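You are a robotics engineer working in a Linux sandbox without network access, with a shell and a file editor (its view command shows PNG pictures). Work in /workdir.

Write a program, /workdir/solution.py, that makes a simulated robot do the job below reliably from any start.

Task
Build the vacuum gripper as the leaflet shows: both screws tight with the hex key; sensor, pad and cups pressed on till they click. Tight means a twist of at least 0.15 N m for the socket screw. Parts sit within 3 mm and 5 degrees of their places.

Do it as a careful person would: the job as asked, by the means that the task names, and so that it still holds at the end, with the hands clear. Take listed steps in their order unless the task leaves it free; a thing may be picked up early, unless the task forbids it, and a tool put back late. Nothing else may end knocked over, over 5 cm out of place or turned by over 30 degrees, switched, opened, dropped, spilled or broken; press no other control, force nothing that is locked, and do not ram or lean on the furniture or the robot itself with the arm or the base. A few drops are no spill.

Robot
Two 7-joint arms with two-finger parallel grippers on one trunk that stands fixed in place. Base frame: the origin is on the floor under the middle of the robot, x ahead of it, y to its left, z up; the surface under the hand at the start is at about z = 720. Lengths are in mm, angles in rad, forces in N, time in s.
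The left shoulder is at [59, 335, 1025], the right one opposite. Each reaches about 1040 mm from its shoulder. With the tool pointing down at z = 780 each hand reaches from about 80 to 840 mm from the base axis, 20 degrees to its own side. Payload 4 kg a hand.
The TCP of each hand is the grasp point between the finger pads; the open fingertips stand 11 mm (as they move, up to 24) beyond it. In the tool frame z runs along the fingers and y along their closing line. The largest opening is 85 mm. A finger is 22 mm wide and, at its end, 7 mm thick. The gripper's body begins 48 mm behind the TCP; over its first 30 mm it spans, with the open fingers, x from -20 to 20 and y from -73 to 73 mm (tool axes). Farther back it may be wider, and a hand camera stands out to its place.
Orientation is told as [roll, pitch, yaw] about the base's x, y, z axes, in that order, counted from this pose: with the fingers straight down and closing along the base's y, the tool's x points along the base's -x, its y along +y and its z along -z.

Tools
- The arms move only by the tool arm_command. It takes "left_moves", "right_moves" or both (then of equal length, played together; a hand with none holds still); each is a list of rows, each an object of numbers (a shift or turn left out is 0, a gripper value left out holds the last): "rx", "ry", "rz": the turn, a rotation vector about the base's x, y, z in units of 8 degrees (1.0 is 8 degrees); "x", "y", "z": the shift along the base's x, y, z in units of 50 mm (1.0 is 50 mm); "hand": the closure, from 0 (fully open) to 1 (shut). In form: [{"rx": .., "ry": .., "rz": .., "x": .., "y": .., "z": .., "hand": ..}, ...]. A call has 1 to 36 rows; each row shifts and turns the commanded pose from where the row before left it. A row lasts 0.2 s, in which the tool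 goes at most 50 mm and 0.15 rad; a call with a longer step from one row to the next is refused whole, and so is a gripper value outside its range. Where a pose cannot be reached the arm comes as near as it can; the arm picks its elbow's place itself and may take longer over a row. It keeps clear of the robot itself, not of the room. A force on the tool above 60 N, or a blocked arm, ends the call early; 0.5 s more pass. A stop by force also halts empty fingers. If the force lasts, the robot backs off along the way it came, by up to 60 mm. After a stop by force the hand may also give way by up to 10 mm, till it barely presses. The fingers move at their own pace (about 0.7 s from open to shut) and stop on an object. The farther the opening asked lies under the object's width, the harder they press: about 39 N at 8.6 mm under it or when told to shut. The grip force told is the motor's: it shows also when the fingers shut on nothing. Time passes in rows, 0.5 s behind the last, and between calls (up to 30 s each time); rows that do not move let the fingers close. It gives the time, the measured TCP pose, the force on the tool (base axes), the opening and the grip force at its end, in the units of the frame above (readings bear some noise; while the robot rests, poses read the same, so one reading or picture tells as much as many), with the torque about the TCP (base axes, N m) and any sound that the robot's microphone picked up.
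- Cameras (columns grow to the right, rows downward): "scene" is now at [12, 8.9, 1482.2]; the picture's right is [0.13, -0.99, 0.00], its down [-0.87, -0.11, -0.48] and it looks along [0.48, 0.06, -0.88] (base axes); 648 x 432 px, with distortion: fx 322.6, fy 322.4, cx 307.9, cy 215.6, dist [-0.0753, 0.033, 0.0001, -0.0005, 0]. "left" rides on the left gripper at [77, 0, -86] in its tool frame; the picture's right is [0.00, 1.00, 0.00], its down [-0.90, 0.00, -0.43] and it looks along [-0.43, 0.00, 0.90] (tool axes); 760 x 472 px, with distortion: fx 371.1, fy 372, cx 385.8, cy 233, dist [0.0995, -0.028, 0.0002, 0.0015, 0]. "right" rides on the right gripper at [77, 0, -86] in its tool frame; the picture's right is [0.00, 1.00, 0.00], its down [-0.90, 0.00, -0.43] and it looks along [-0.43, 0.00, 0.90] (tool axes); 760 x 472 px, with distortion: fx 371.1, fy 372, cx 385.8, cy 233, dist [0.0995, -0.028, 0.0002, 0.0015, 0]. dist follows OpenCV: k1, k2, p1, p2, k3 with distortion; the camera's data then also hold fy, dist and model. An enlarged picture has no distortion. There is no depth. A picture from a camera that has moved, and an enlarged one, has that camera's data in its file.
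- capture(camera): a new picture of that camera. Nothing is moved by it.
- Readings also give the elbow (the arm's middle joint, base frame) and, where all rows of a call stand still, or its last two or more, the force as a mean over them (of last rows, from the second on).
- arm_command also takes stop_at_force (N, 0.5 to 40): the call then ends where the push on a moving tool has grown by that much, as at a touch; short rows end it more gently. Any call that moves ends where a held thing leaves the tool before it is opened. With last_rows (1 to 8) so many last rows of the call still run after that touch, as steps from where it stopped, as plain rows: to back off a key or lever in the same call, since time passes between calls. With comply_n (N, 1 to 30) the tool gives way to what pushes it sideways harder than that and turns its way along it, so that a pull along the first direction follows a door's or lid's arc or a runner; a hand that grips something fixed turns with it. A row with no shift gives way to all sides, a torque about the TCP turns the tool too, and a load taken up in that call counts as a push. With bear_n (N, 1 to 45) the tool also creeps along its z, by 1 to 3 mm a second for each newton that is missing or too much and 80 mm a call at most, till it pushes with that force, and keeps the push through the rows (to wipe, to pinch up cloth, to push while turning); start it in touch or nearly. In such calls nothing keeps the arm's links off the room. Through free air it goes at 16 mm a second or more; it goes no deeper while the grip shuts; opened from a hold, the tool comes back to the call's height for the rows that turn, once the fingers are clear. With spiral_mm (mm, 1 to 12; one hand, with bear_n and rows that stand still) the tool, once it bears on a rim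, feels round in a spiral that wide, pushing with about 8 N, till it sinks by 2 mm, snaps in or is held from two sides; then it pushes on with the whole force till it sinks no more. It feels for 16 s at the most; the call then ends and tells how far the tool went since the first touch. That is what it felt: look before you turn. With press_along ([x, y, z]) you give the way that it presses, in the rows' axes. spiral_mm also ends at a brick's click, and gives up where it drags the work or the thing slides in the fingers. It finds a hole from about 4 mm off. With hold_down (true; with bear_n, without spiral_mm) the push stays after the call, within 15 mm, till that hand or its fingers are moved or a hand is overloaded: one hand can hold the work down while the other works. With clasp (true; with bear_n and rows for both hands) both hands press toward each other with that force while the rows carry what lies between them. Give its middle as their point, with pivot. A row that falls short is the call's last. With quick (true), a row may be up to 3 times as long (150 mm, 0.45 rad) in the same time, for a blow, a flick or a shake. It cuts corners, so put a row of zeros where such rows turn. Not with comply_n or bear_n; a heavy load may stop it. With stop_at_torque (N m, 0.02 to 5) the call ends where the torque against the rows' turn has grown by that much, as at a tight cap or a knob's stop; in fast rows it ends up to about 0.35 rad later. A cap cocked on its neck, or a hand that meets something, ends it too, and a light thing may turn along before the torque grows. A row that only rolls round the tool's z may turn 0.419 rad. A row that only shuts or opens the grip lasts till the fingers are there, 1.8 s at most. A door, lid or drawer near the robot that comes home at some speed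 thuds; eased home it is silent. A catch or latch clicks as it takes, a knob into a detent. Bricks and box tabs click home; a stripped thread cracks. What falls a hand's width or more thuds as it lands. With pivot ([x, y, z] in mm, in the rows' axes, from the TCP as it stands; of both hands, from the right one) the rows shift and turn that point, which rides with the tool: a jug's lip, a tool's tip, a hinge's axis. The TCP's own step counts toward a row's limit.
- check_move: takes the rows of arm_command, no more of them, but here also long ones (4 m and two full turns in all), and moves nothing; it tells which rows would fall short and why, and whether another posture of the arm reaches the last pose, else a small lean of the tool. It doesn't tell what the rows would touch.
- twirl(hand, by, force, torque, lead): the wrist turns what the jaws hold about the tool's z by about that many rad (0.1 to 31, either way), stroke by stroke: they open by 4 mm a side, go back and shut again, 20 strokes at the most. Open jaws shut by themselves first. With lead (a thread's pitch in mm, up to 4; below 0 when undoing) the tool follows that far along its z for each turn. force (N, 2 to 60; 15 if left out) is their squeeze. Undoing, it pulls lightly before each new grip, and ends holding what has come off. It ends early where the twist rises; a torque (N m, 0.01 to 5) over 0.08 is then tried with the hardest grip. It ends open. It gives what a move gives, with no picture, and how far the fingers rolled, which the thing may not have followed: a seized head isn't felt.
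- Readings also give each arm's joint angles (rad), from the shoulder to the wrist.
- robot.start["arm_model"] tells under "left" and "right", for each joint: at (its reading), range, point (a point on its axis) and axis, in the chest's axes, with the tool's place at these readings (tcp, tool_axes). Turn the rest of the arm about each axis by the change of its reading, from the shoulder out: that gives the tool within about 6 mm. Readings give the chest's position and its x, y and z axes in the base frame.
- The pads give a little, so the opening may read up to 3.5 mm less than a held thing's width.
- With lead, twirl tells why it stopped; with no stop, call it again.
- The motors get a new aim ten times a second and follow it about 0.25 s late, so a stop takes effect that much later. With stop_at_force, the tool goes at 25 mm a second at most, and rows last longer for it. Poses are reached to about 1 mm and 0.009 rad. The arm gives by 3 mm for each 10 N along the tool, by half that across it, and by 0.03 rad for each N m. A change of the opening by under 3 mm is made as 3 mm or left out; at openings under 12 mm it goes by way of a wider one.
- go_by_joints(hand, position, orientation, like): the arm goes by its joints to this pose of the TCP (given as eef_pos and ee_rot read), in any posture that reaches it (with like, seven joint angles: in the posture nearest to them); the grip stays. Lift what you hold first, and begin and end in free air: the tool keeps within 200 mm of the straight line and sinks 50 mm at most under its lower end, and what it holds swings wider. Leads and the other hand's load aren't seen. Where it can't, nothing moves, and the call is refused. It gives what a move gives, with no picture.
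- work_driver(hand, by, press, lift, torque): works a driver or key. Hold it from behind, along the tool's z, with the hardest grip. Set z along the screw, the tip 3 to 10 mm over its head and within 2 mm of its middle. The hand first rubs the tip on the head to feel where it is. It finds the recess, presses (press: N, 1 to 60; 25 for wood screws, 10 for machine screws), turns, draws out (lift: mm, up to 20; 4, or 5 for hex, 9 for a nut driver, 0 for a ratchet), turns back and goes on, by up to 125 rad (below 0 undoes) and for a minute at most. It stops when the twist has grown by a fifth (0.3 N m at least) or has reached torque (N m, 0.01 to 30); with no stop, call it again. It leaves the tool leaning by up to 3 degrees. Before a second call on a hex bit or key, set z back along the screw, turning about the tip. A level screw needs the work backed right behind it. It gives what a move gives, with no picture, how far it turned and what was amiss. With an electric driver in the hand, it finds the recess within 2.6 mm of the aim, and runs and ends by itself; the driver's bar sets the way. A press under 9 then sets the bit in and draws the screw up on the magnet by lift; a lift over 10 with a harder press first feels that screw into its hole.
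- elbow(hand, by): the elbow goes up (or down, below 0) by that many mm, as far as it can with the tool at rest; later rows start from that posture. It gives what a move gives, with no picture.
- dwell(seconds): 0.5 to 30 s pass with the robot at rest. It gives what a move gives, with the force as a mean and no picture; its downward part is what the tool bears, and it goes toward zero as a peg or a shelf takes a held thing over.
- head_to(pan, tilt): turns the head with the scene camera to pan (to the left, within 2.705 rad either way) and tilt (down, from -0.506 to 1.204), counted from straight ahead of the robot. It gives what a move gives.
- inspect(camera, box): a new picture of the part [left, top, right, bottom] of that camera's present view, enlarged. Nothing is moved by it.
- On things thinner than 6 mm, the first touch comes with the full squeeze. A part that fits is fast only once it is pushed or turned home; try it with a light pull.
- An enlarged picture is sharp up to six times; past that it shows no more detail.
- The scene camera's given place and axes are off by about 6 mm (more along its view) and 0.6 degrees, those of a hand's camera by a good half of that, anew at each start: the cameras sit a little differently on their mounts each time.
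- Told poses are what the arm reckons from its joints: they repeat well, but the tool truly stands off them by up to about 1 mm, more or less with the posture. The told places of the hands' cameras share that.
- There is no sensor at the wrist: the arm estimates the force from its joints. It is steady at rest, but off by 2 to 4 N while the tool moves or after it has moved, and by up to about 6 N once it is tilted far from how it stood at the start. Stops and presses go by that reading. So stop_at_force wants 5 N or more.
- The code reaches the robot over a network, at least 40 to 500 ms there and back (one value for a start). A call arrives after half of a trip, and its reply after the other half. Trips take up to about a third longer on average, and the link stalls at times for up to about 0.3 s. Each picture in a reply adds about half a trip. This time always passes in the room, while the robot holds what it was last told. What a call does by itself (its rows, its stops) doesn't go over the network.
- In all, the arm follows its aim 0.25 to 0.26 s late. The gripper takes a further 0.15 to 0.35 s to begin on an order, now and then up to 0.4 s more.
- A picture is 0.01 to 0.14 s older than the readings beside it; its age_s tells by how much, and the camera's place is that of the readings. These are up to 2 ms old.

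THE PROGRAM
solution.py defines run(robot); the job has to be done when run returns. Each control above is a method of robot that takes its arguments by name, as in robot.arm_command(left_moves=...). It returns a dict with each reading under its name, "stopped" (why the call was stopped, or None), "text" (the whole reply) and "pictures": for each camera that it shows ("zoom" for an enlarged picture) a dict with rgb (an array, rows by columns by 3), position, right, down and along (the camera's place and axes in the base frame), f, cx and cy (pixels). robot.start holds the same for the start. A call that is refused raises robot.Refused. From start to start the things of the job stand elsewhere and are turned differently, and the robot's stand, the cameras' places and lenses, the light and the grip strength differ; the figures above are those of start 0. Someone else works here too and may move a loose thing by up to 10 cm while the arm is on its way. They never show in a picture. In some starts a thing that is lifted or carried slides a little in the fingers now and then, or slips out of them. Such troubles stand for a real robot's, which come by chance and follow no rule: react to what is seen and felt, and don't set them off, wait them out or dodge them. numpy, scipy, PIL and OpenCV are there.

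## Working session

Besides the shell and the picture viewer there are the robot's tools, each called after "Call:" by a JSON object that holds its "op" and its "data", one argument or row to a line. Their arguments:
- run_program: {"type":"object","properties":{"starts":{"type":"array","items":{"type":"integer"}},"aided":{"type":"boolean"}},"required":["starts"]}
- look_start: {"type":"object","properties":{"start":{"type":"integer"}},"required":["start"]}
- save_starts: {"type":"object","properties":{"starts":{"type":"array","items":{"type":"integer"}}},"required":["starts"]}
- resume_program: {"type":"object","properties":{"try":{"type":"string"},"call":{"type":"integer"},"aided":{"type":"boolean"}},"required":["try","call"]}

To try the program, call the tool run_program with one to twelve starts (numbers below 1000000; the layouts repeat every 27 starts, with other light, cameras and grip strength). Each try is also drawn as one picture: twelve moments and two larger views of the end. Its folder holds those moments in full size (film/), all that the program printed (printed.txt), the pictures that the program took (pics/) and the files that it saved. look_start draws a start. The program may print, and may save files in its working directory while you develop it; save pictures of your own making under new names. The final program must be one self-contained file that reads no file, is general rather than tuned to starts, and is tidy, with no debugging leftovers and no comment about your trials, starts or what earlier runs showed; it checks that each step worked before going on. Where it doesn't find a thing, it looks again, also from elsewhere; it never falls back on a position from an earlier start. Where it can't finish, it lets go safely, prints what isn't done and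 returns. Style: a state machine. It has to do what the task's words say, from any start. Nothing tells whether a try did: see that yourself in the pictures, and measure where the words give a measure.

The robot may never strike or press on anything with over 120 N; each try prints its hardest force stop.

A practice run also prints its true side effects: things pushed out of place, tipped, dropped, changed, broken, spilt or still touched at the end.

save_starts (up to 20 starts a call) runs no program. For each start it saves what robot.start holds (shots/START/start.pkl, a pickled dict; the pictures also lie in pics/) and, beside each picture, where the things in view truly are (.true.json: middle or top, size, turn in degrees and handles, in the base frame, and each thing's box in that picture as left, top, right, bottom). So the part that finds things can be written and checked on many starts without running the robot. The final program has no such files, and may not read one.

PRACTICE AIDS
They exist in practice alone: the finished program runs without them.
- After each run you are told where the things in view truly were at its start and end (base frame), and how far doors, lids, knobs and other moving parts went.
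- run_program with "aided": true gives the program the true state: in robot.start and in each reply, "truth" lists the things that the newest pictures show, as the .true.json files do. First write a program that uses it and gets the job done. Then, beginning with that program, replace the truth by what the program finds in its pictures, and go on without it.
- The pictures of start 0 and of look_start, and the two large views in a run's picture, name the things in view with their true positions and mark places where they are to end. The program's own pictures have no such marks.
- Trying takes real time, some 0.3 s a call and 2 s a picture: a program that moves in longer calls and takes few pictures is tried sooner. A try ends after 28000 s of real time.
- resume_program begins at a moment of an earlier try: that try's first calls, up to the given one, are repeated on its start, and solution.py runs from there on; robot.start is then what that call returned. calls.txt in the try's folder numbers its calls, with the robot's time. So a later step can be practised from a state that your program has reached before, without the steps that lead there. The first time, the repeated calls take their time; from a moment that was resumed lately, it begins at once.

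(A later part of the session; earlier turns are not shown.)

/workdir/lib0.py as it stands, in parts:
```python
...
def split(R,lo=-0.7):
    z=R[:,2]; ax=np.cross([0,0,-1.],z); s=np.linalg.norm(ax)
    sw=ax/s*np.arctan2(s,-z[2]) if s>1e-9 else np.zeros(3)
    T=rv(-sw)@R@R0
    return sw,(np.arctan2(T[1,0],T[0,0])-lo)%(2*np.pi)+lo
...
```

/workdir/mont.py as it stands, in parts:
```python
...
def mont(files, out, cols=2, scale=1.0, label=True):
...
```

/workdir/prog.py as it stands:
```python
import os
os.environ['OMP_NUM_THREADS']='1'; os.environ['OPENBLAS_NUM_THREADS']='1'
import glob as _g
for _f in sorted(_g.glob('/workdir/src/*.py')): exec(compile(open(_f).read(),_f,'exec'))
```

Call:
{"op": "run_program", "data": {
  "starts": [20,21,22,23,24,25,26,56,58,66,69,73]
}}

```text
start 20: the program ran to its end; ended at 1841 s after 994 calls; force stops 0; side effects: none; picture: runs/023_start20/film.png
truly, at the start (base frame, mm): flange gasket middle [639.0, -139.0, 733.0], turned -77.0 degrees; gripper plate middle [495.0, 62.0, 741.0], turned -46.0 degrees; stem spring middle [654.0, 301.0, 734.0], turned 54.0 degrees; guide collar middle [767.0, 46.0, 725.0], turned 3.0 degrees; stem spring middle [660.0, 213.0, 734.0], turned 24.0 degrees; guide collar middle [726.0, 135.0, 725.0], turned -113.0 degrees; stem spring middle [759.0, 95.0, 728.0], turned 38.0 degrees; guide collar middle [659.0, -56.0, 729.0], turned -31.0 degrees; stem spring middle [720.0, 265.0, 734.0], turned -115.0 degrees; guide collar middle [454.0, 256.0, 725.0], turned -44.0 degrees; lifting pad middle [452.0, 339.0, 733.0], turned 97.0 degrees; cell sensor middle [522.0, 404.0, 728.0], turned -42.0 degrees; socket screw middle [739.0, -282.0, 725.0], turned 23.0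 degrees; socket screw middle [554.0, -219.0, 725.0], turned -33.0 degrees; suction cup middle [618.0, 433.0, 729.0], turned -40.0 degrees; suction cup middle [759.0, -30.0, 729.0], turned 111.0 degrees
truly, at the end (base frame, mm): flange gasket middle [645.0, 70.0, 767.0], turned -90.0 degrees; gripper plate middle [645.0, 69.0, 790.0], turned -90.0 degrees; stem spring middle [595.0, 121.0, 785.0], turned 7.0 degrees; guide collar middle [695.0, 21.0, 798.0], turned -22.0 degrees; stem spring middle [696.0, 20.0, 785.0], turned 2.0 degrees; guide collar middle [695.0, 120.0, 798.0], turned -168.0 degrees; stem spring middle [695.0, 120.0, 785.0], turned 53.0 degrees; guide collar middle [595.0, 120.0, 798.0], turned -16.0 degrees; stem spring middle [595.0, 21.0, 785.0], turned -80.0 degrees; guide collar middle [595.0, 20.0, 798.0], turned -61.0 degrees; lifting pad middle [645.0, 70.0, 803.0], turned 28.0 degrees; cell sensor middle [645.0, 17.0, 782.0], turned 94.0 degrees; socket screw middle [666.0, 70.0, 770.0], turned 25.0 degrees; socket screw middle [624.0, 70.0, 770.0], turned 44.0 degrees; suction cup middle [595.0, 120.0, 813.0], turned -67.0 degrees; suction cup middle [695.0, 120.0, 813.0], turned 110.0 degrees
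tighten: the key has slid in the fingers
The gripper is built.

start 21: the program ran to its end; ended at 2411 s after 1418 calls; force stops 0; side effects: none; picture: runs/023_start21/film.png
truly, at the start (base frame, mm): flange gasket middle [567.0, -329.0, 736.0], turned -87.0 degrees; gripper plate middle [689.0, -402.0, 750.0], turned 108.0 degrees; stem spring middle [600.0, 16.0, 734.0], turned 54.0 degrees; guide collar middle [752.0, 125.0, 731.0], turned 72.0 degrees; stem spring middle [753.0, 7.0, 734.0], turned 164.0 degrees; guide collar middle [747.0, -201.0, 725.0], turned -157.0 degrees; stem spring middle [649.0, 92.0, 734.0], turned -79.0 degrees; guide collar middle [693.0, 82.0, 731.0], turned 164.0 degrees; stem spring middle [689.0, 238.0, 728.0], turned -76.0 degrees; guide collar middle [432.0, 58.0, 725.0], turned 85.0 degrees; lifting pad middle [576.0, -173.0, 733.0], turned -48.0 degrees; cell sensor middle [516.0, 167.0, 728.0], turned 82.0 degrees; socket screw middle [586.0, -393.0, 731.0], turned -34.0 degrees; socket screw middle [559.0, -519.0, 725.0], turned -35.0 degrees; suction cup middle [712.0, -136.0, 729.0], turned -112.0 degrees; suction cup middle [462.0, -90.0, 729.0], turned 36.0 degrees
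truly, at the end (base frame, mm): flange gasket middle [645.0, -130.0, 767.0], turned -90.0 degrees; gripper plate middle [645.0, -132.0, 790.0], turned -90.0 degrees; stem spring middle [695.0, -180.0, 785.0], turned 77.0 degrees; guide collar middle [595.0, -180.0, 798.0], turned 47.0 degrees; stem spring middle [694.0, -80.0, 785.0], turned 130.0 degrees; guide collar middle [695.0, -80.0, 798.0], turned -105.0 degrees; stem spring middle [594.0, -80.0, 785.0], turned -135.0 degrees; guide collar middle [695.0, -180.0, 798.0], turned 146.0 degrees; stem spring middle [594.0, -180.0, 785.0], turned -96.0 degrees; guide collar middle [594.0, -80.0, 798.0], turned 57.0 degrees; lifting pad middle [645.0, -130.0, 803.0], turned -24.0 degrees; cell sensor middle [645.0, -183.0, 782.0], turned 95.0 degrees; suction cup middle [595.0, -180.0, 813.0], turned 178.0 degrees; suction cup middle [695.0, -80.0, 813.0], turned 29.0 degrees; suction cup middle [595.0, -80.0, 813.0], turned 61.0 degrees; suction cup middle [695.0, -180.0, 813.0], turned -30.0 degrees
pick: the fingers did not get the screw
tighten: the key is no longer in the fingers
tighten: the key has slid in the fingers
return_key: the fingers have closed further on the part
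return_key: the key does not go into its place
insert: the fingers have closed further on the part
pick: the fingers have closed further on the part
The gripper is built.

start 22: the program ran to its end; ended at 1898 s after 1067 calls; force stops 0; side effects: none; picture: runs/023_start22/film.png
truly, at the start (base frame, mm): flange gasket middle [529.0, -232.0, 736.0], turned -86.0 degrees; gripper plate middle [669.0, -216.0, 754.0], turned -168.0 degrees; stem spring middle [405.0, 152.0, 728.0], turned 8.0 degrees; guide collar middle [451.0, -115.0, 725.0], turned 31.0 degrees; stem spring middle [684.0, 209.0, 734.0], turned -100.0 degrees; guide collar middle [515.0, 39.0, 725.0], turned 28.0 degrees; stem spring middle [546.0, 0.0, 736.0], turned -19.0 degrees; guide collar middle [531.0, -115.0, 725.0], turned -75.0 degrees; stem spring middle [704.0, 40.0, 728.0], turned -3.0 degrees; guide collar middle [476.0, 336.0, 725.0], turned -168.0 degrees; lifting pad middle [661.0, 374.0, 733.0], turned -6.0 degrees; cell sensor middle [737.0, 269.0, 728.0], turned -149.0 degrees; socket screw middle [667.0, -59.0, 725.0], turned -65.0 degrees; socket screw middle [531.0, -190.0, 739.0], turned 70.0 degrees; suction cup middle [626.0, 183.0, 735.0], turned -139.0 degrees; suction cup middle [634.0, 117.0, 735.0], turned 108.0 degrees
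truly, at the end (base frame, mm): flange gasket middle [595.0, -30.0, 767.0], turned -90.0 degrees; gripper plate middle [595.0, -33.0, 790.0], turned -90.0 degrees; stem spring middle [545.0, 20.0, 785.0], turned -6.0 degrees; guide collar middle [545.0, 19.0, 798.0], turned 32.0 degrees; stem spring middle [545.0, -81.0, 785.0], turned -107.0 degrees; guide collar middle [644.0, 20.0, 798.0], turned 28.0 degrees; stem spring middle [645.0, -81.0, 785.0], turned -75.0 degrees; guide collar middle [645.0, -80.0, 798.0], turned -118.0 degrees; stem spring middle [644.0, 19.0, 785.0], turned -56.0 degrees; guide collar middle [545.0, -81.0, 798.0], turned 146.0 degrees; lifting pad middle [595.0, -31.0, 803.0], turned -35.0 degrees; cell sensor middle [594.0, -84.0, 782.0], turned 94.0 degrees; socket screw middle [574.0, -30.0, 770.0], turned 169.0 degrees; socket screw middle [616.0, -30.0, 770.0], turned -163.0 degrees; suction cup middle [544.0, -81.0, 813.0], turned -96.0 degrees; suction cup middle [645.0, 19.0, 813.0], turned 72.0 degrees
pick: the fingers did not get the spring
pick: the fingers did not get the spring
pick: the screw is not seen where it was
pick: the cup is not seen where it was
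The gripper is built.

start 23: the program ran to its end; ended at 2049 s after 1051 calls; force stops 0; side effects: none; picture: runs/023_start23/film.png
truly, at the start (base frame, mm): flange gasket middle [575.0, -130.0, 736.0], turned -90.0 degrees; gripper plate middle [689.0, -65.0, 749.0], turned 18.0 degrees; stem spring middle [768.0, 268.0, 728.0], turned 157.0 degrees; guide collar middle [705.0, 120.0, 729.0], turned -90.0 degrees; stem spring middle [502.0, 270.0, 728.0], turned 122.0 degrees; guide collar middle [581.0, -23.0, 725.0], turned 62.0 degrees; stem spring middle [769.0, 89.0, 728.0], turned -25.0 degrees; guide collar middle [455.0, 54.0, 725.0], turned -97.0 degrees; stem spring middle [717.0, 423.0, 728.0], turned 67.0 degrees; guide collar middle [575.0, 276.0, 731.0], turned 43.0 degrees; lifting pad middle [369.0, 146.0, 733.0], turned -51.0 degrees; cell sensor middle [613.0, 144.0, 728.0], turned 124.0 degrees; socket screw middle [577.0, -174.0, 731.0], turned 51.0 degrees; socket screw middle [523.0, -122.0, 725.0], turned -54.0 degrees; suction cup middle [648.0, 144.0, 729.0], turned 47.0 degrees; suction cup middle [613.0, 468.0, 729.0], turned -174.0 degrees
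truly, at the end (base frame, mm): flange gasket middle [645.0, 70.0, 767.0], turned -90.0 degrees; gripper plate middle [645.0, 68.0, 790.0], turned -90.0 degrees; stem spring middle [695.0, 20.0, 785.0], turned 129.0 degrees; guide collar middle [595.0, 20.0, 798.0], turned -169.0 degrees; stem spring middle [595.0, 120.0, 785.0], turned 119.0 degrees; guide collar middle [694.0, 120.0, 798.0], turned 120.0 degrees; guide collar middle [695.0, 20.0, 798.0], turned -104.0 degrees; stem spring middle [595.0, 21.0, 785.0], turned 29.0 degrees; guide collar middle [595.0, 121.0, 798.0], turned -27.0 degrees; lifting pad middle [645.0, 70.0, 803.0], turned -74.0 degrees; cell sensor middle [645.0, 17.0, 782.0], turned -27.0 degrees; suction cup middle [695.0, 120.0, 813.0], turned 127.0 degrees; suction cup middle [595.0, 20.0, 813.0], turned 152.0 degrees; suction cup middle [695.0, 20.0, 813.0], turned -109.0 degrees; suction cup middle [595.0, 120.0, 813.0], turned -143.0 degrees; t-handle hex key middle [626.0, -352.0, 777.0], turned 0.0 degrees
tighten: the key has slid in the fingers
pick: the pad is not seen where it was
The gripper is built.

start 24: the program ran to its end; ended at 2236 s after 1229 calls; force stops 0; side effects: none; picture: runs/023_start24/film.png
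truly, at the start (base frame, mm): flange gasket middle [525.0, -180.0, 736.0], turned -90.0 degrees; gripper plate middle [638.0, -212.0, 753.0], turned 178.0 degrees; stem spring middle [640.0, 393.0, 728.0], turned 51.0 degrees; guide collar middle [679.0, 130.0, 729.0], turned 28.0 degrees; stem spring middle [692.0, 72.0, 728.0], turned -134.0 degrees; guide collar middle [683.0, -57.0, 725.0], turned -177.0 degrees; stem spring middle [511.0, -38.0, 728.0], turned 165.0 degrees; guide collar middle [642.0, 42.0, 733.0], turned 131.0 degrees; stem spring middle [684.0, 19.0, 728.0], turned 75.0 degrees; guide collar middle [387.0, 223.0, 725.0], turned -115.0 degrees; lifting pad middle [400.0, 387.0, 733.0], turned -143.0 degrees; cell sensor middle [606.0, 238.0, 734.0], turned -62.0 degrees; socket screw middle [620.0, -85.0, 725.0], turned 160.0 degrees; socket screw middle [524.0, -288.0, 725.0], turned -49.0 degrees; suction cup middle [739.0, 199.0, 729.0], turned 168.0 degrees; suction cup middle [375.0, 85.0, 729.0], turned 90.0 degrees
truly, at the end (base frame, mm): flange gasket middle [595.0, 20.0, 767.0], turned -90.0 degrees; gripper plate middle [595.0, 17.0, 790.0], turned -90.0 degrees; stem spring middle [544.0, 70.0, 785.0], turned 9.0 degrees; guide collar middle [545.0, 69.0, 798.0], turned -159.0 degrees; guide collar middle [645.0, 69.0, 798.0], turned 113.0 degrees; stem spring middle [645.0, -30.0, 785.0], turned 179.0 degrees; guide collar middle [645.0, -31.0, 798.0], turned 59.0 degrees; stem spring middle [545.0, -30.0, 785.0], turned 61.0 degrees; guide collar middle [544.0, -31.0, 798.0], turned -100.0 degrees; lifting pad middle [595.0, 19.0, 803.0], turned 173.0 degrees; cell sensor middle [594.0, -34.0, 782.0], turned -110.0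 degrees; socket screw middle [574.0, 20.0, 770.0], turned 144.0 degrees; suction cup middle [645.0, 69.0, 813.0], turned 133.0 degrees; suction cup middle [644.0, -31.0, 813.0], turned 69.0 degrees; suction cup middle [544.0, -31.0, 813.0], turned 163.0 degrees; suction cup middle [545.0, 69.0, 813.0], turned -179.0 degrees
tighten: the key has slid in the fingers
insert: the spring does not go into its place
insert: the spring has slid in the fingers
The gripper is built.

start 25: the program ran to its end; ended at 2243 s after 1167 calls; force stops 0; side effects: none; picture: runs/023_start25/film.png
truly, at the start (base frame, mm): flange gasket middle [598.0, -225.0, 736.0], turned -88.0 degrees; gripper plate middle [723.0, -344.0, 744.0], turned -13.0 degrees; stem spring middle [562.0, 53.0, 728.0], turned -35.0 degrees; guide collar middle [536.0, 274.0, 731.0], turned -95.0 degrees; stem spring middle [709.0, 315.0, 728.0], turned 9.0 degrees; guide collar middle [720.0, -114.0, 725.0], turned 165.0 degrees; stem spring middle [709.0, 26.0, 728.0], turned 65.0 degrees; guide collar middle [760.0, -34.0, 725.0], turned -68.0 degrees; stem spring middle [701.0, 132.0, 734.0], turned 71.0 degrees; guide collar middle [588.0, 131.0, 731.0], turned -159.0 degrees; lifting pad middle [790.0, 332.0, 733.0], turned 115.0 degrees; cell sensor middle [489.0, 34.0, 728.0], turned -163.0 degrees; socket screw middle [560.0, -71.0, 725.0], turned 82.0 degrees; socket screw middle [669.0, -115.0, 725.0], turned -91.0 degrees; suction cup middle [455.0, 194.0, 729.0], turned -62.0 degrees; suction cup middle [741.0, -76.0, 729.0], turned -178.0 degrees
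truly, at the end (base frame, mm): flange gasket middle [645.0, -30.0, 767.0], turned -90.0 degrees; gripper plate middle [645.0, -32.0, 790.0], turned -90.0 degrees; stem spring middle [694.0, -80.0, 785.0], turned 34.0 degrees; guide collar middle [595.0, -80.0, 798.0], turned -171.0 degrees; stem spring middle [594.0, -79.0, 785.0], turned -15.0 degrees; guide collar middle [694.0, -80.0, 798.0], turned -147.0 degrees; stem spring middle [595.0, 20.0, 785.0], turned -13.0 degrees; stem spring middle [694.0, 20.0, 785.0], turned 24.0 degrees; guide collar middle [595.0, 20.0, 798.0], turned 153.0 degrees; lifting pad middle [645.0, -30.0, 803.0], turned 75.0 degrees; cell sensor middle [645.0, -83.0, 782.0], turned 90.0 degrees; socket screw middle [666.0, -30.0, 770.0], turned 86.0 degrees; socket screw middle [624.0, -30.0, 770.0], turned 156.0 degrees; suction cup middle [595.0, -80.0, 813.0], turned -125.0 degrees; suction cup middle [695.0, 20.0, 813.0], turned -157.0 degrees; suction cup middle [695.0, -80.0, 813.0], turned -156.0 degrees
pick: the fingers have closed further on the part
check: the screw at (-21, 0) does not sit right
insert: the fingers have closed further on the part
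insert: the fingers have closed further on the part
The gripper is built.

start 26: the program ran to its end; ended at 1863 s after 1032 calls; force stops 0; side effects: none; picture: runs/023_start26/film.png
truly, at the start (base frame, mm): flange gasket middle [575.0, -280.0, 736.0], turned -90.0 degrees; gripper plate middle [677.0, -213.0, 749.0], turned -85.0 degrees; stem spring middle [567.0, 186.0, 734.0], turned -52.0 degrees; guide collar middle [561.0, -60.0, 725.0], turned 127.0 degrees; stem spring middle [425.0, -33.0, 728.0], turned 27.0 degrees; guide collar middle [689.0, 142.0, 731.0], turned -152.0 degrees; stem spring middle [528.0, -109.0, 728.0], turned -127.0 degrees; guide collar middle [400.0, 48.0, 725.0], turned -95.0 degrees; stem spring middle [644.0, 193.0, 734.0], turned -31.0 degrees; guide collar middle [725.0, -105.0, 725.0], turned 9.0 degrees; lifting pad middle [618.0, 333.0, 733.0], turned -81.0 degrees; cell sensor middle [584.0, 93.0, 734.0], turned -115.0 degrees; socket screw middle [574.0, -208.0, 729.0], turned 126.0 degrees; socket screw middle [708.0, -444.0, 725.0], turned -79.0 degrees; suction cup middle [868.0, 170.0, 729.0], turned -39.0 degrees; suction cup middle [657.0, 85.0, 735.0], turned 77.0 degrees
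truly, at the end (base frame, mm): flange gasket middle [645.0, -81.0, 767.0], turned -90.0 degrees; gripper plate middle [645.0, -83.0, 790.0], turned -91.0 degrees; stem spring middle [596.0, -30.0, 785.0], turned -8.0 degrees; guide collar middle [695.0, -131.0, 798.0], turned 130.0 degrees; stem spring middle [694.0, -131.0, 785.0], turned -1.0 degrees; guide collar middle [595.0, -30.0, 798.0], turned -172.0 degrees; stem spring middle [695.0, -31.0, 785.0], turned -116.0 degrees; guide collar middle [594.0, -130.0, 798.0], turned -125.0 degrees; stem spring middle [595.0, -130.0, 785.0], turned -67.0 degrees; guide collar middle [696.0, -31.0, 798.0], turned 8.0 degrees; lifting pad middle [645.0, -81.0, 803.0], turned -122.0 degrees; cell sensor middle [644.0, -134.0, 782.0], turned 90.0 degrees; socket screw middle [666.0, -80.0, 770.0], turned -159.0 degrees; socket screw middle [624.0, -80.0, 770.0], turned 171.0 degrees; suction cup middle [594.0, -130.0, 813.0], turned -89.0 degrees; suction cup middle [694.0, -131.0, 813.0], turned 27.0 degrees
check: the screw at (-21, 0) does not sit right
The gripper is built.

start 56: the program ran to its end; ended at 1837 s after 975 calls; force stops 0; side effects: none; picture: runs/023_start56/film.png
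truly, at the start (base frame, mm): flange gasket middle [559.0, -189.0, 734.0], turned -90.0 degrees; gripper plate middle [605.0, -50.0, 748.0], turned 178.0 degrees; stem spring middle [714.0, 94.0, 728.0], turned 28.0 degrees; guide collar middle [398.0, 85.0, 725.0], turned -151.0 degrees; stem spring middle [464.0, 208.0, 728.0], turned 105.0 degrees; guide collar middle [661.0, -220.0, 731.0], turned 33.0 degrees; stem spring middle [829.0, 244.0, 728.0], turned 96.0 degrees; guide collar middle [698.0, 196.0, 731.0], turned 16.0 degrees; stem spring middle [442.0, -11.0, 728.0], turned 108.0 degrees; guide collar middle [466.0, 105.0, 725.0], turned -18.0 degrees; lifting pad middle [699.0, 421.0, 733.0], turned -137.0 degrees; cell sensor middle [674.0, 52.0, 728.0], turned 172.0 degrees; socket screw middle [660.0, -336.0, 725.0], turned 1.0 degrees; socket screw middle [652.0, -139.0, 731.0], turned 37.0 degrees; suction cup middle [514.0, 170.0, 735.0], turned -98.0 degrees; suction cup middle [505.0, 57.0, 729.0], turned 64.0 degrees
truly, at the end (base frame, mm): flange gasket middle [595.0, 20.0, 767.0], turned -90.0 degrees; gripper plate middle [595.0, 18.0, 790.0], turned -90.0 degrees; stem spring middle [645.0, 69.0, 785.0], turned 6.0 degrees; guide collar middle [545.0, -30.0, 798.0], turned -175.0 degrees; stem spring middle [545.0, 70.0, 785.0], turned 29.0 degrees; guide collar middle [645.0, -30.0, 798.0], turned -5.0 degrees; stem spring middle [544.0, -30.0, 785.0], turned 92.0 degrees; guide collar middle [645.0, 69.0, 798.0], turned -1.0 degrees; stem spring middle [645.0, -30.0, 785.0], turned 144.0 degrees; guide collar middle [545.0, 70.0, 798.0], turned -34.0 degrees; lifting pad middle [595.0, 20.0, 803.0], turned -170.0 degrees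; cell sensor middle [595.0, -33.0, 782.0], turned -76.0 degrees; socket screw middle [616.0, 20.0, 770.0], turned 0.0 degrees; socket screw middle [574.0, 20.0, 770.0], turned 141.0 degrees; suction cup middle [545.0, 70.0, 813.0], turned -83.0 degrees; suction cup middle [645.0, -30.0, 813.0], turned 57.0 degrees
insert: the fingers have closed further on the part
The gripper is built.

start 58: the program ran to its end; ended at 1923 s after 1075 calls; force stops 0; side effects: none; picture: runs/023_start58/film.png
truly, at the start (base frame, mm): flange gasket middle [523.0, -237.0, 736.0], turned -91.0 degrees; gripper plate middle [648.0, -232.0, 755.0], turned -94.0 degrees; stem spring middle [663.0, 162.0, 734.0], turned 97.0 degrees; guide collar middle [655.0, 9.0, 728.0], turned 89.0 degrees; stem spring middle [507.0, 41.0, 728.0], turned -97.0 degrees; guide collar middle [708.0, 32.0, 725.0], turned -91.0 degrees; stem spring middle [550.0, -57.0, 736.0], turned -124.0 degrees; guide collar middle [506.0, -88.0, 725.0], turned -61.0 degrees; stem spring middle [425.0, 27.0, 728.0], turned -61.0 degrees; guide collar middle [442.0, 68.0, 725.0], turned -62.0 degrees; lifting pad middle [704.0, 309.0, 737.0], turned 149.0 degrees; cell sensor middle [595.0, 339.0, 728.0], turned -150.0 degrees; socket screw middle [449.0, -320.0, 725.0], turned 172.0 degrees; socket screw middle [628.0, -356.0, 725.0], turned 144.0 degrees; suction cup middle [377.0, 74.0, 729.0], turned 13.0 degrees; suction cup middle [477.0, -14.0, 729.0], turned -84.0 degrees
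truly, at the end (base frame, mm): flange gasket middle [595.0, -30.0, 767.0], turned -90.0 degrees; gripper plate middle [595.0, -32.0, 790.0], turned -90.0 degrees; stem spring middle [645.0, -80.0, 785.0], turned 112.0 degrees; guide collar middle [544.0, -80.0, 798.0], turned 31.0 degrees; stem spring middle [645.0, 20.0, 785.0], turned -135.0 degrees; guide collar middle [644.0, 20.0, 798.0], turned -130.0 degrees; stem spring middle [545.0, -80.0, 785.0], turned -78.0 degrees; guide collar middle [645.0, -80.0, 798.0], turned -35.0 degrees; stem spring middle [545.0, 20.0, 785.0], turned -73.0 degrees; guide collar middle [544.0, 19.0, 798.0], turned -63.0 degrees; lifting pad middle [595.0, -30.0, 803.0], turned 38.0 degrees; cell sensor middle [595.0, -83.0, 782.0], turned 82.0 degrees; socket screw middle [616.0, -30.0, 770.0], turned -56.0 degrees; socket screw middle [574.0, -30.0, 770.0], turned 179.0 degrees; suction cup middle [544.0, 20.0, 813.0], turned 2.0 degrees; suction cup middle [645.0, -80.0, 813.0], turned -98.0 degrees
The gripper is built.

start 66: the program ran to its end; ended at 2326 s after 1073 calls; force stops 0; side effects: none; picture: runs/023_start66/film.png
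truly, at the start (base frame, mm): flange gasket middle [528.0, -283.0, 736.0], turned -100.0 degrees; gripper plate middle [654.0, -280.0, 755.0], turned -92.0 degrees; stem spring middle [632.0, 84.0, 734.0], turned -68.0 degrees; guide collar middle [648.0, 178.0, 731.0], turned 100.0 degrees; stem spring middle [589.0, 275.0, 728.0], turned 81.0 degrees; guide collar middle [636.0, 125.0, 731.0], turned -171.0 degrees; stem spring middle [448.0, 267.0, 728.0], turned -42.0 degrees; guide collar middle [556.0, 120.0, 731.0], turned 84.0 degrees; stem spring middle [541.0, -180.0, 728.0], turned -41.0 degrees; guide collar middle [475.0, 212.0, 725.0], turned -20.0 degrees; lifting pad middle [476.0, -78.0, 733.0], turned -110.0 degrees; cell sensor middle [427.0, 131.0, 728.0], turned 36.0 degrees; socket screw middle [464.0, -170.0, 725.0], turned 166.0 degrees; socket screw middle [611.0, -412.0, 725.0], turned -21.0 degrees; suction cup middle [582.0, -187.0, 729.0], turned -100.0 degrees; suction cup middle [444.0, 61.0, 729.0], turned 62.0 degrees
truly, at the end (base frame, mm): flange gasket middle [595.0, -80.0, 767.0], turned -90.0 degrees; gripper plate middle [595.0, -82.0, 790.0], turned -90.0 degrees; stem spring middle [646.0, -31.0, 785.0], turned -97.0 degrees; guide collar middle [546.0, -30.0, 798.0], turned 77.0 degrees; stem spring middle [546.0, -30.0, 785.0], turned 31.0 degrees; guide collar middle [646.0, -31.0, 798.0], turned 138.0 degrees; stem spring middle [545.0, -130.0, 785.0], turned -78.0 degrees; guide collar middle [645.0, -130.0, 798.0], turned 134.0 degrees; stem spring middle [645.0, -130.0, 785.0], turned -47.0 degrees; guide collar middle [545.0, -130.0, 798.0], turned -52.0 degrees; lifting pad middle [595.0, -80.0, 803.0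], turned -116.0 degrees; cell sensor middle [595.0, -133.0, 782.0], turned 92.0 degrees; socket screw middle [616.0, -80.0, 770.0], turned 142.0 degrees; socket screw middle [574.0, -80.0, 770.0], turned -178.0 degrees; suction cup middle [645.0, -131.0, 813.0], turned -136.0 degrees; suction cup middle [545.0, -30.0, 813.0], turned 7.0 degrees
check: the screw at (21, 0) does not sit right
tighten: the key has slid in the fingers
pick: the spring is not seen where it was
The gripper is built.

start 69: the program ran to its end; ended at 2362 s after 1116 calls; force stops 0; side effects: none; picture: runs/023_start69/film.png
truly, at the start (base frame, mm): flange gasket middle [522.0, -272.0, 736.0], turned -88.0 degrees; gripper plate middle [666.0, -330.0, 750.0], turned 95.0 degrees; stem spring middle [488.0, -170.0, 728.0], turned 115.0 degrees; guide collar middle [705.0, -27.0, 725.0], turned -133.0 degrees; guide collar middle [505.0, 114.0, 731.0], turned -85.0 degrees; stem spring middle [625.0, 87.0, 734.0], turned -161.0 degrees; guide collar middle [448.0, 176.0, 725.0], turned 167.0 degrees; stem spring middle [395.0, -153.0, 728.0], turned -104.0 degrees; guide collar middle [412.0, -118.0, 725.0], turned -27.0 degrees; lifting pad middle [496.0, -54.0, 733.0], turned -157.0 degrees; cell sensor middle [756.0, 210.0, 728.0], turned -15.0 degrees; socket screw middle [627.0, -442.0, 725.0], turned -91.0 degrees; socket screw middle [519.0, -354.0, 728.0], turned -31.0 degrees; suction cup middle [684.0, -89.0, 729.0], turned -8.0 degrees; suction cup middle [725.0, 309.0, 729.0], turned -25.0 degrees; suction cup middle [669.0, -167.0, 729.0], turned -171.0 degrees
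truly, at the end (base frame, mm): flange gasket middle [595.0, -80.0, 767.0], turned -90.0 degrees; gripper plate middle [595.0, -82.0, 790.0], turned -90.0 degrees; stem spring middle [645.0, -130.0, 785.0], turned 121.0 degrees; guide collar middle [644.0, -30.0, 798.0], turned -114.0 degrees; stem spring middle [545.0, -131.0, 785.0], turned -170.0 degrees; guide collar middle [544.0, -31.0, 798.0], turned -102.0 degrees; stem spring middle [645.0, -30.0, 785.0], turned 142.0 degrees; guide collar middle [545.0, -130.0, 798.0], turned 137.0 degrees; stem spring middle [545.0, -31.0, 785.0], turned -81.0 degrees; guide collar middle [645.0, -130.0, 798.0], turned -47.0 degrees; lifting pad middle [595.0, -80.0, 803.0], turned -166.0 degrees; cell sensor middle [595.0, -133.0, 782.0], turned 86.0 degrees; socket screw middle [574.0, -80.0, 770.0], turned 130.0 degrees; socket screw middle [616.0, -80.0, 770.0], turned -51.0 degrees; suction cup middle [545.0, -130.0, 813.0], turned 13.0 degrees; suction cup middle [544.0, -30.0, 813.0], turned -68.0 degrees
check: the screw at (-21, 0) does not sit right
The gripper is built.

start 73: the program ran to its end; ended at 2365 s after 1203 calls; force stops 0; side effects: none; picture: runs/023_start73/film.png
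truly, at the start (base frame, mm): flange gasket middle [657.0, -283.0, 734.0], turned -89.0 degrees; gripper plate middle [751.0, -169.0, 748.0], turned 12.0 degrees; stem spring middle [795.0, 288.0, 728.0], turned -63.0 degrees; guide collar middle [646.0, -73.0, 733.0], turned 7.0 degrees; stem spring middle [458.0, 115.0, 728.0], turned 148.0 degrees; guide collar middle [856.0, 269.0, 725.0], turned -101.0 degrees; stem spring middle [592.0, 78.0, 734.0], turned 66.0 degrees; guide collar middle [771.0, 146.0, 731.0], turned -23.0 degrees; stem spring middle [661.0, 285.0, 728.0], turned -101.0 degrees; guide collar middle [513.0, 153.0, 725.0], turned -8.0 degrees; lifting pad middle [692.0, 45.0, 739.0], turned -142.0 degrees; cell sensor middle [558.0, -172.0, 728.0], turned -2.0 degrees; socket screw middle [576.0, -449.0, 725.0], turned 99.0 degrees; socket screw middle [598.0, -216.0, 731.0], turned 166.0 degrees; suction cup middle [824.0, 85.0, 729.0], turned -53.0 degrees; suction cup middle [546.0, 114.0, 729.0], turned -87.0 degrees
truly, at the end (base frame, mm): flange gasket middle [695.0, -80.0, 767.0], turned -90.0 degrees; gripper plate middle [695.0, -81.0, 790.0], turned -90.0 degrees; stem spring middle [645.0, -130.0, 785.0], turned -98.0 degrees; guide collar middle [745.0, -130.0, 798.0], turned 78.0 degrees; stem spring middle [745.0, -130.0, 785.0], turned 135.0 degrees; guide collar middle [645.0, -129.0, 798.0], turned -139.0 degrees; stem spring middle [745.0, -29.0, 785.0], turned 7.0 degrees; guide collar middle [746.0, -30.0, 798.0], turned -25.0 degrees; stem spring middle [645.0, -30.0, 785.0], turned -142.0 degrees; guide collar middle [646.0, -29.0, 798.0], turned -24.0 degrees; lifting pad middle [695.0, -80.0, 803.0], turned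 -162.0 degrees; cell sensor middle [695.0, -133.0, 782.0], turned 81.0 degrees; socket screw middle [716.0, -80.0, 770.0], turned -170.0 degrees; suction cup middle [645.0, -29.0, 813.0], turned -17.0 degrees; suction cup middle [645.0, -129.0, 813.0], turned 93.0 degrees; suction cup middle [745.0, -130.0, 813.0], turned -9.0 degrees
tighten: the key has slid in the fingers
insert: the fingers have closed further on the part
The gripper is built.
```

```bash
cd /workdir; cmp <(cat src/*.py) solution.py && echo same; ls runs/023_start21 runs/023_start21/film | head -50; ls runs/023_start21/pics | tail -5; tail -3 runs/023_start21/calls.txt | cut -c1-300; for k in 20 21 22 23 24 25 26 56 58 66 69 73; do echo $k $(grep -c work_driver runs/023_start$k/calls.txt) $(grep -c snap runs/023_start$k/calls.txt); done; df -h /workdir | tail -1
```

```text
same
runs/023_start21:
calls.txt
film
film.png
pics
printed.txt
solution.py

runs/023_start21/film:
00_0s.png
01_53s.png
02_118s.png
03_184s.png
04_309s.png
05_487s.png
06_754s.png
07_947s.png
08_1193s.png
09_1512s.png
10_2002s.png
11_2411s.png
958_zoom.png
967_zoom.json
967_zoom.png
997_zoom.json
997_zoom.png
1416 2407.9 s dwell
1417 2409.1 s arm_command
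1418 2411.3 s arm_command
20 8 0
21 7 0
22 8 0
23 10 0
24 8 0
25 8 0
26 8 0
56 7 0
58 8 0
66 8 0
69 7 0
73 10 0
/dev/vda        252G  8.5G   73G  11% /
```

View /workdir/runs/023_start21/film.png

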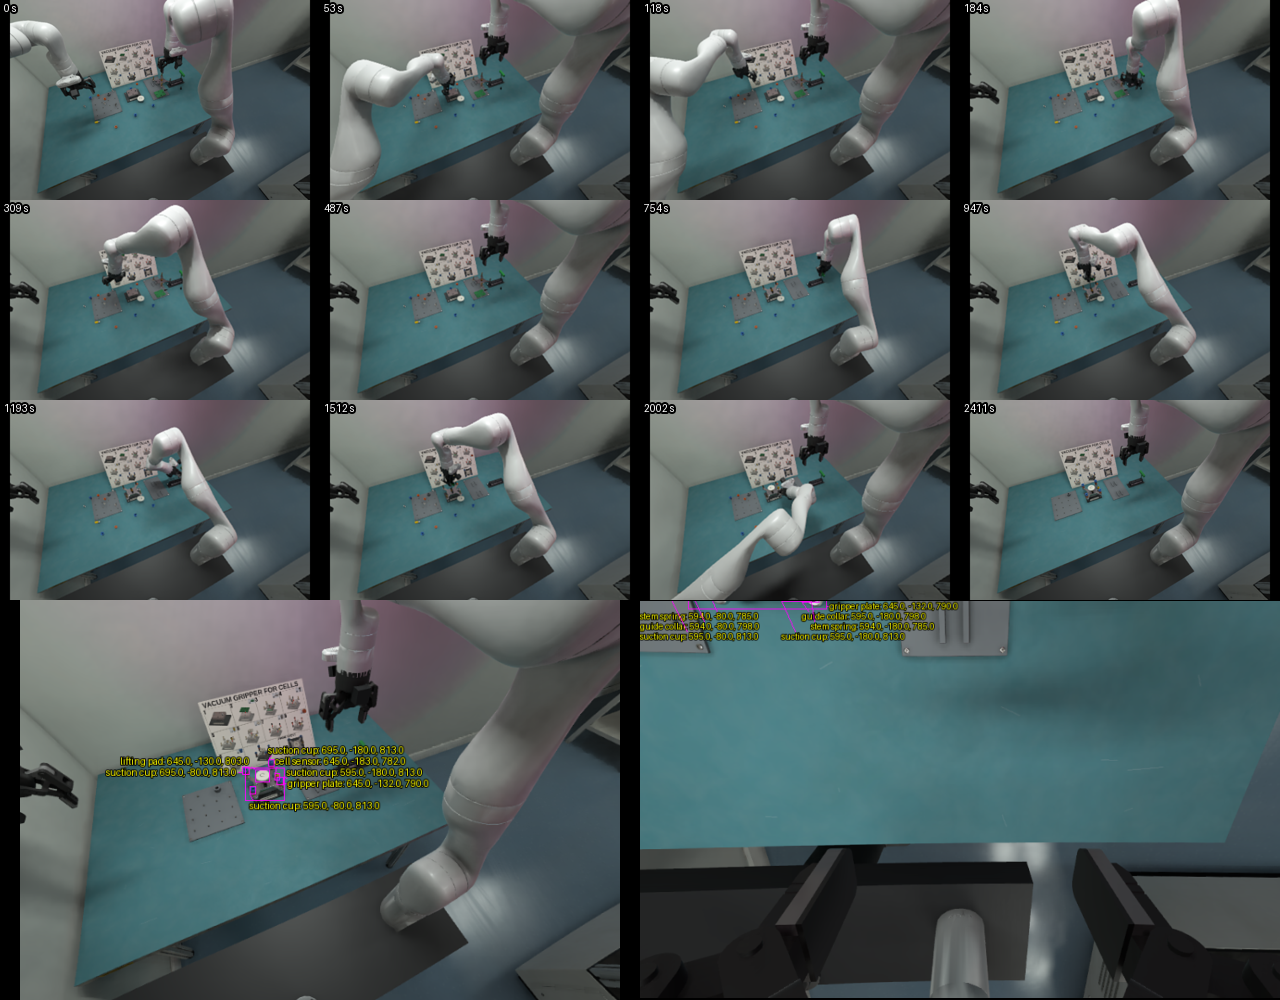

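```bash
cd /workdir && for k in 20 21 22 23 24 25 26 56 58 66 69 73; do echo $k $(ls runs/023_start$k/pics/*.png | wc -l) $(ls runs/023_start$k/pics/*.png | xargs -n1 basename | sort -n | tail -4 | tr '\n' ' '); done; cat mont.py; cat runs/023_start21/pics/997_zoom.json | head -c 600; python3 -c "
from PIL import Image
print(Image.open('runs/023_start21/film/11_2411s.png').size, Image.open('runs/023_start21/pics/997_zoom.png').size)"
```

```text
20 191 1016_zoom.png 1027_zoom.png 1028_zoom.png 1037_zoom.png
21 254 1449_zoom.png 1457_zoom.png 1458_zoom.png 1467_zoom.png
22 222 1094_zoom.png 1103_zoom.png 1104_zoom.png 1113_zoom.png
23 204 1078_zoom.png 1085_zoom.png 1086_zoom.png 1095_zoom.png
24 252 1257_zoom.png 1265_zoom.png 1266_zoom.png 1275_zoom.png
25 237 1195_zoom.png 1205_zoom.png 1206_zoom.png 1215_zoom.png
26 209 1053_zoom.png 1060_zoom.png 1061_zoom.png 1070_zoom.png
56 191 998_zoom.png 1007_zoom.png 1008_zoom.png 1017_zoom.png
58 221 1100_zoom.png 1108_zoom.png 1109_zoom.png 1118_zoom.png
66 219 1104_zoom.png 1112_zoom.png 1113_zoom.png 1122_zoom.png
69 217 1145_zoom.png 1154_zoom.png 1155_zoom.png 1162_zoom.png
73 237 1237_zoom.png 1244_zoom.png 1245_zoom.png 1252_zoom.png
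import sys, cv2, numpy as np
def mont(files, out, cols=2, scale=1.0, label=True):
    ims=[cv2.imread(f) if isinstance(f,str) else f for f in files]
    ims=[cv2.resize(i,None,fx=scale,fy=scale,interpolation=cv2.INTER_AREA if scale<1 else cv2.INTER_CUBIC) for i in ims]
    h=max(i.shape[0] for i in ims); w=max(i.shape[1] for i in ims)
    rows=(len(ims)+cols-1)//cols
    M=np.zeros((rows*h,cols*w,3),np.uint8)
    for k,i in enumerate(ims):
        M[k//cols*h:k//cols*h+i.shape[0],k%cols*w:k%cols*w+i.shape[1]]=i
        if label and isinstance(files[k],str):
            cv2.putText(M,'/'.join(files[k].split('/')[-3:]).replace('pics/','').replace('.png',''),(k%cols*w+3,k//cols*h+12),cv2.FONT_HERSHEY_SIMPLEX,0.4,(0,255,255),1)
    cv2.imwrite(out,M)
if __name__=='__main__':
    mont(sys.argv[4:],sys.argv[1],int(sys.argv[2]),float(sys.argv[3]))
{"position": [651.3, -185.2, 887.4], "right": [-0.1675, -0.9858, 0.0018], "down": [-0.8902, 0.152, 0.4297], "along": [-0.4238, 0.0704, -0.903], "f": 1083.8, "cx": 388.4, "cy": 223.3, "age_s": 0.071}(640, 400) (760, 473)
```

```bash
cd /workdir && F=""; for k in 20 21 22 23 24 25 26 56 58 66 69 73; do F="$F runs/023_start$k/pics/$(ls runs/023_start$k/pics/*.png | xargs -n1 basename | sort -n | tail -2 | head -1)"; done; python3 mont.py v/a.png 3 0.7 $F; python3 - <<'E'
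import cv2,glob,numpy as np
from mont import mont
ims=[]
for k in (20,21,22,23,24,25,26,56,58,66,69,73):
    im=cv2.imread(f'runs/023_start{k}/film.png')[600:1000,20:620].copy()
    cv2.putText(im,str(k),(5,25),0,0.9,(0,255,255),2); ims.append(im[30:300,100:480])
mont(ims,'v/b.png',4,1.0)
E
```

```text
(no output)
```

View /workdir/v/a.png

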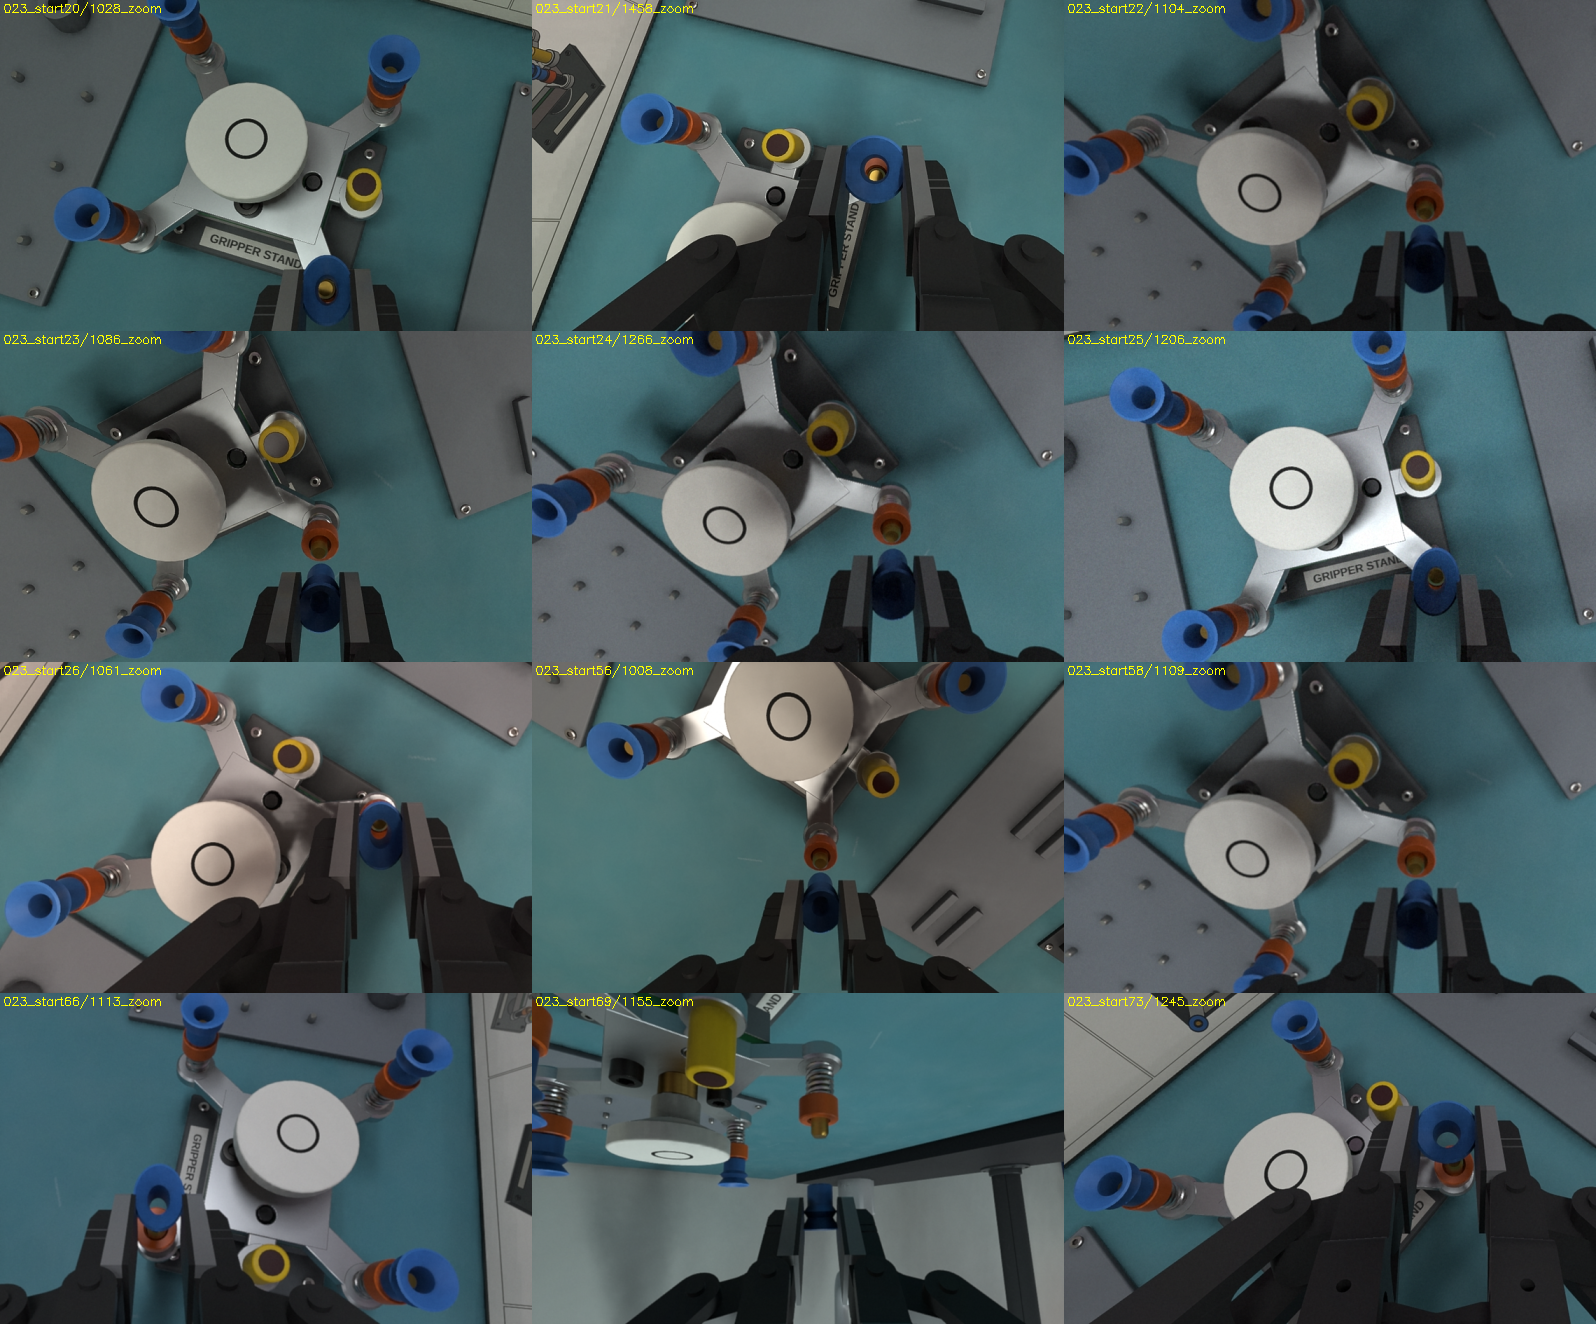

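View /workdir/v/b.png

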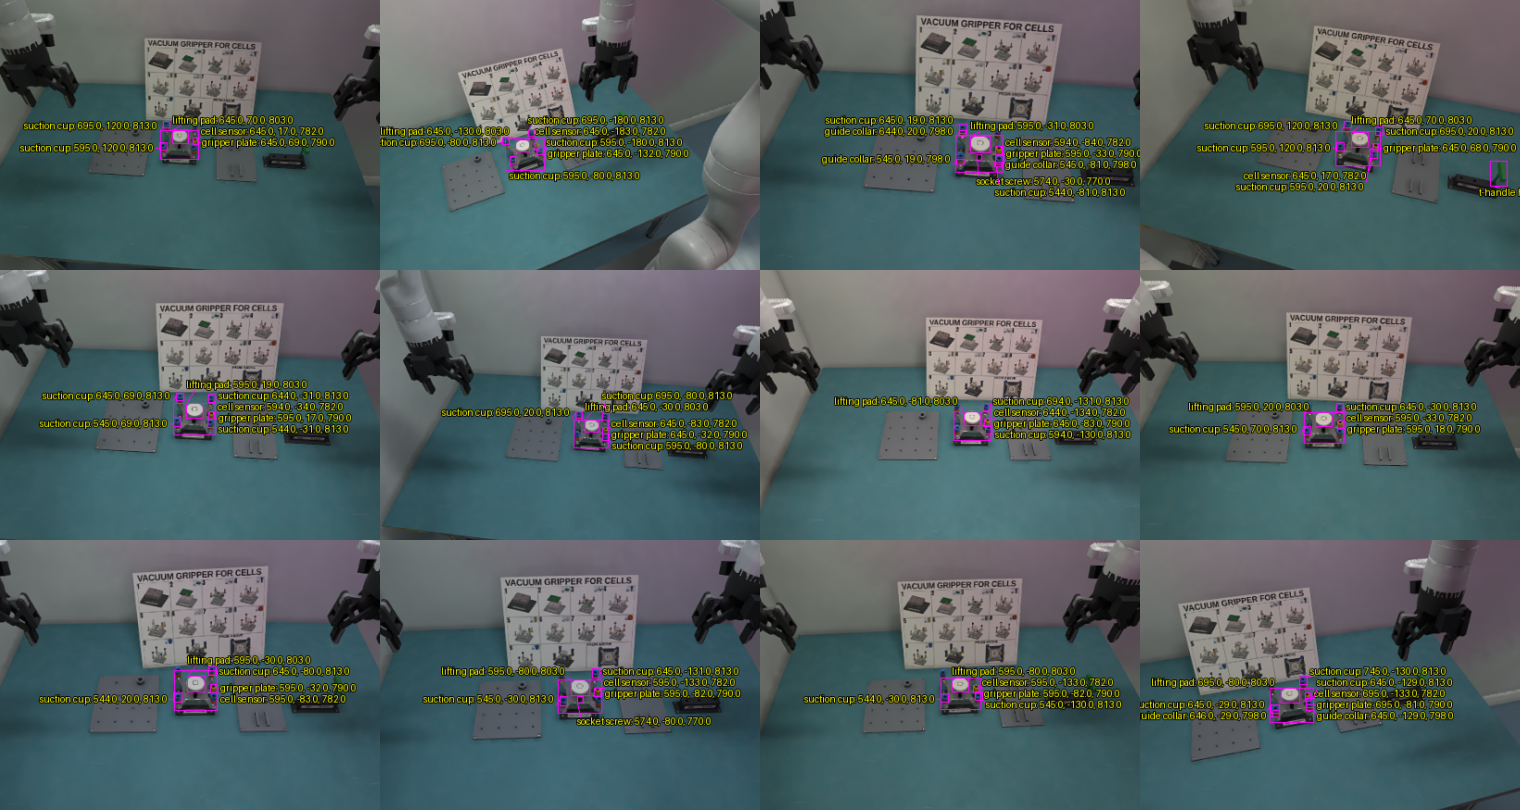

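```bash
cd /workdir && cat runs/023_start26/printed.txt; cat > t37.py <<'E'
"""Heights of the screws after tightening, measured in the pictures of an unaided run."""
import sys, glob, json, os, numpy as np, cv2
import prog as P
def pics(run):
    out=[]
    for f in glob.glob(f'runs/{run}/pics/*_zoom.png'):
        out.append((int(os.path.basename(f).split('_')[0]), f))
    return sorted(out)
def load(f):
    d=json.load(open(f[:-4]+'.json')); d['rgb']=cv2.imread(f)[...,::-1]; return d
def calls(run):
    return [l.split() for l in open(f'runs/{run}/calls.txt') if l[0].isdigit()]
def call_of(run):
    ins=[int(c[0]) for c in calls(run) if c[-1]=='inspect']
    ps=pics(run); assert len(ins)==len(ps),(len(ins),len(ps))
    return list(zip(ins,[p[1] for p in ps]))
if __name__=='__main__':
    for k in sys.argv[1:]:
        run=f'023_start{k}'
        print(run,[c[0] for c in calls(run) if c[-1]=='work_driver'], len(call_of(run)))
E
python3 t37.py 21 23 24 73 25 26 66 69; head -5 runs/023_start26/calls.txt
```

```text
check: the screw at (-21, 0) does not sit right
The gripper is built.
023_start21 ['534', '538', '542', '830', '834', '838', '841'] 251
023_start23 ['414', '416', '420', '435', '438', '490', '494', '496', '500', '502'] 201
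023_start24 ['444', '447', '450', '452', '503', '505', '509', '512'] 249
023_start73 ['462', '465', '467', '471', '473', '487', '542', '546', '550', '554'] 234
023_start25 ['503', '507', '511', '515', '531', '535', '539', '542'] 234
023_start26 ['493', '497', '501', '504', '521', '525', '529', '533'] 206
023_start66 ['511', '515', '518', '522', '574', '578', '582', '586'] 216
023_start69 ['604', '607', '610', '627', '629', '633', '637'] 214
1 5.6 s arm_command
2 11.2 s arm_command
3 12.3 s dwell
4 12.4 s inspect
5 15.2 s arm_command
```

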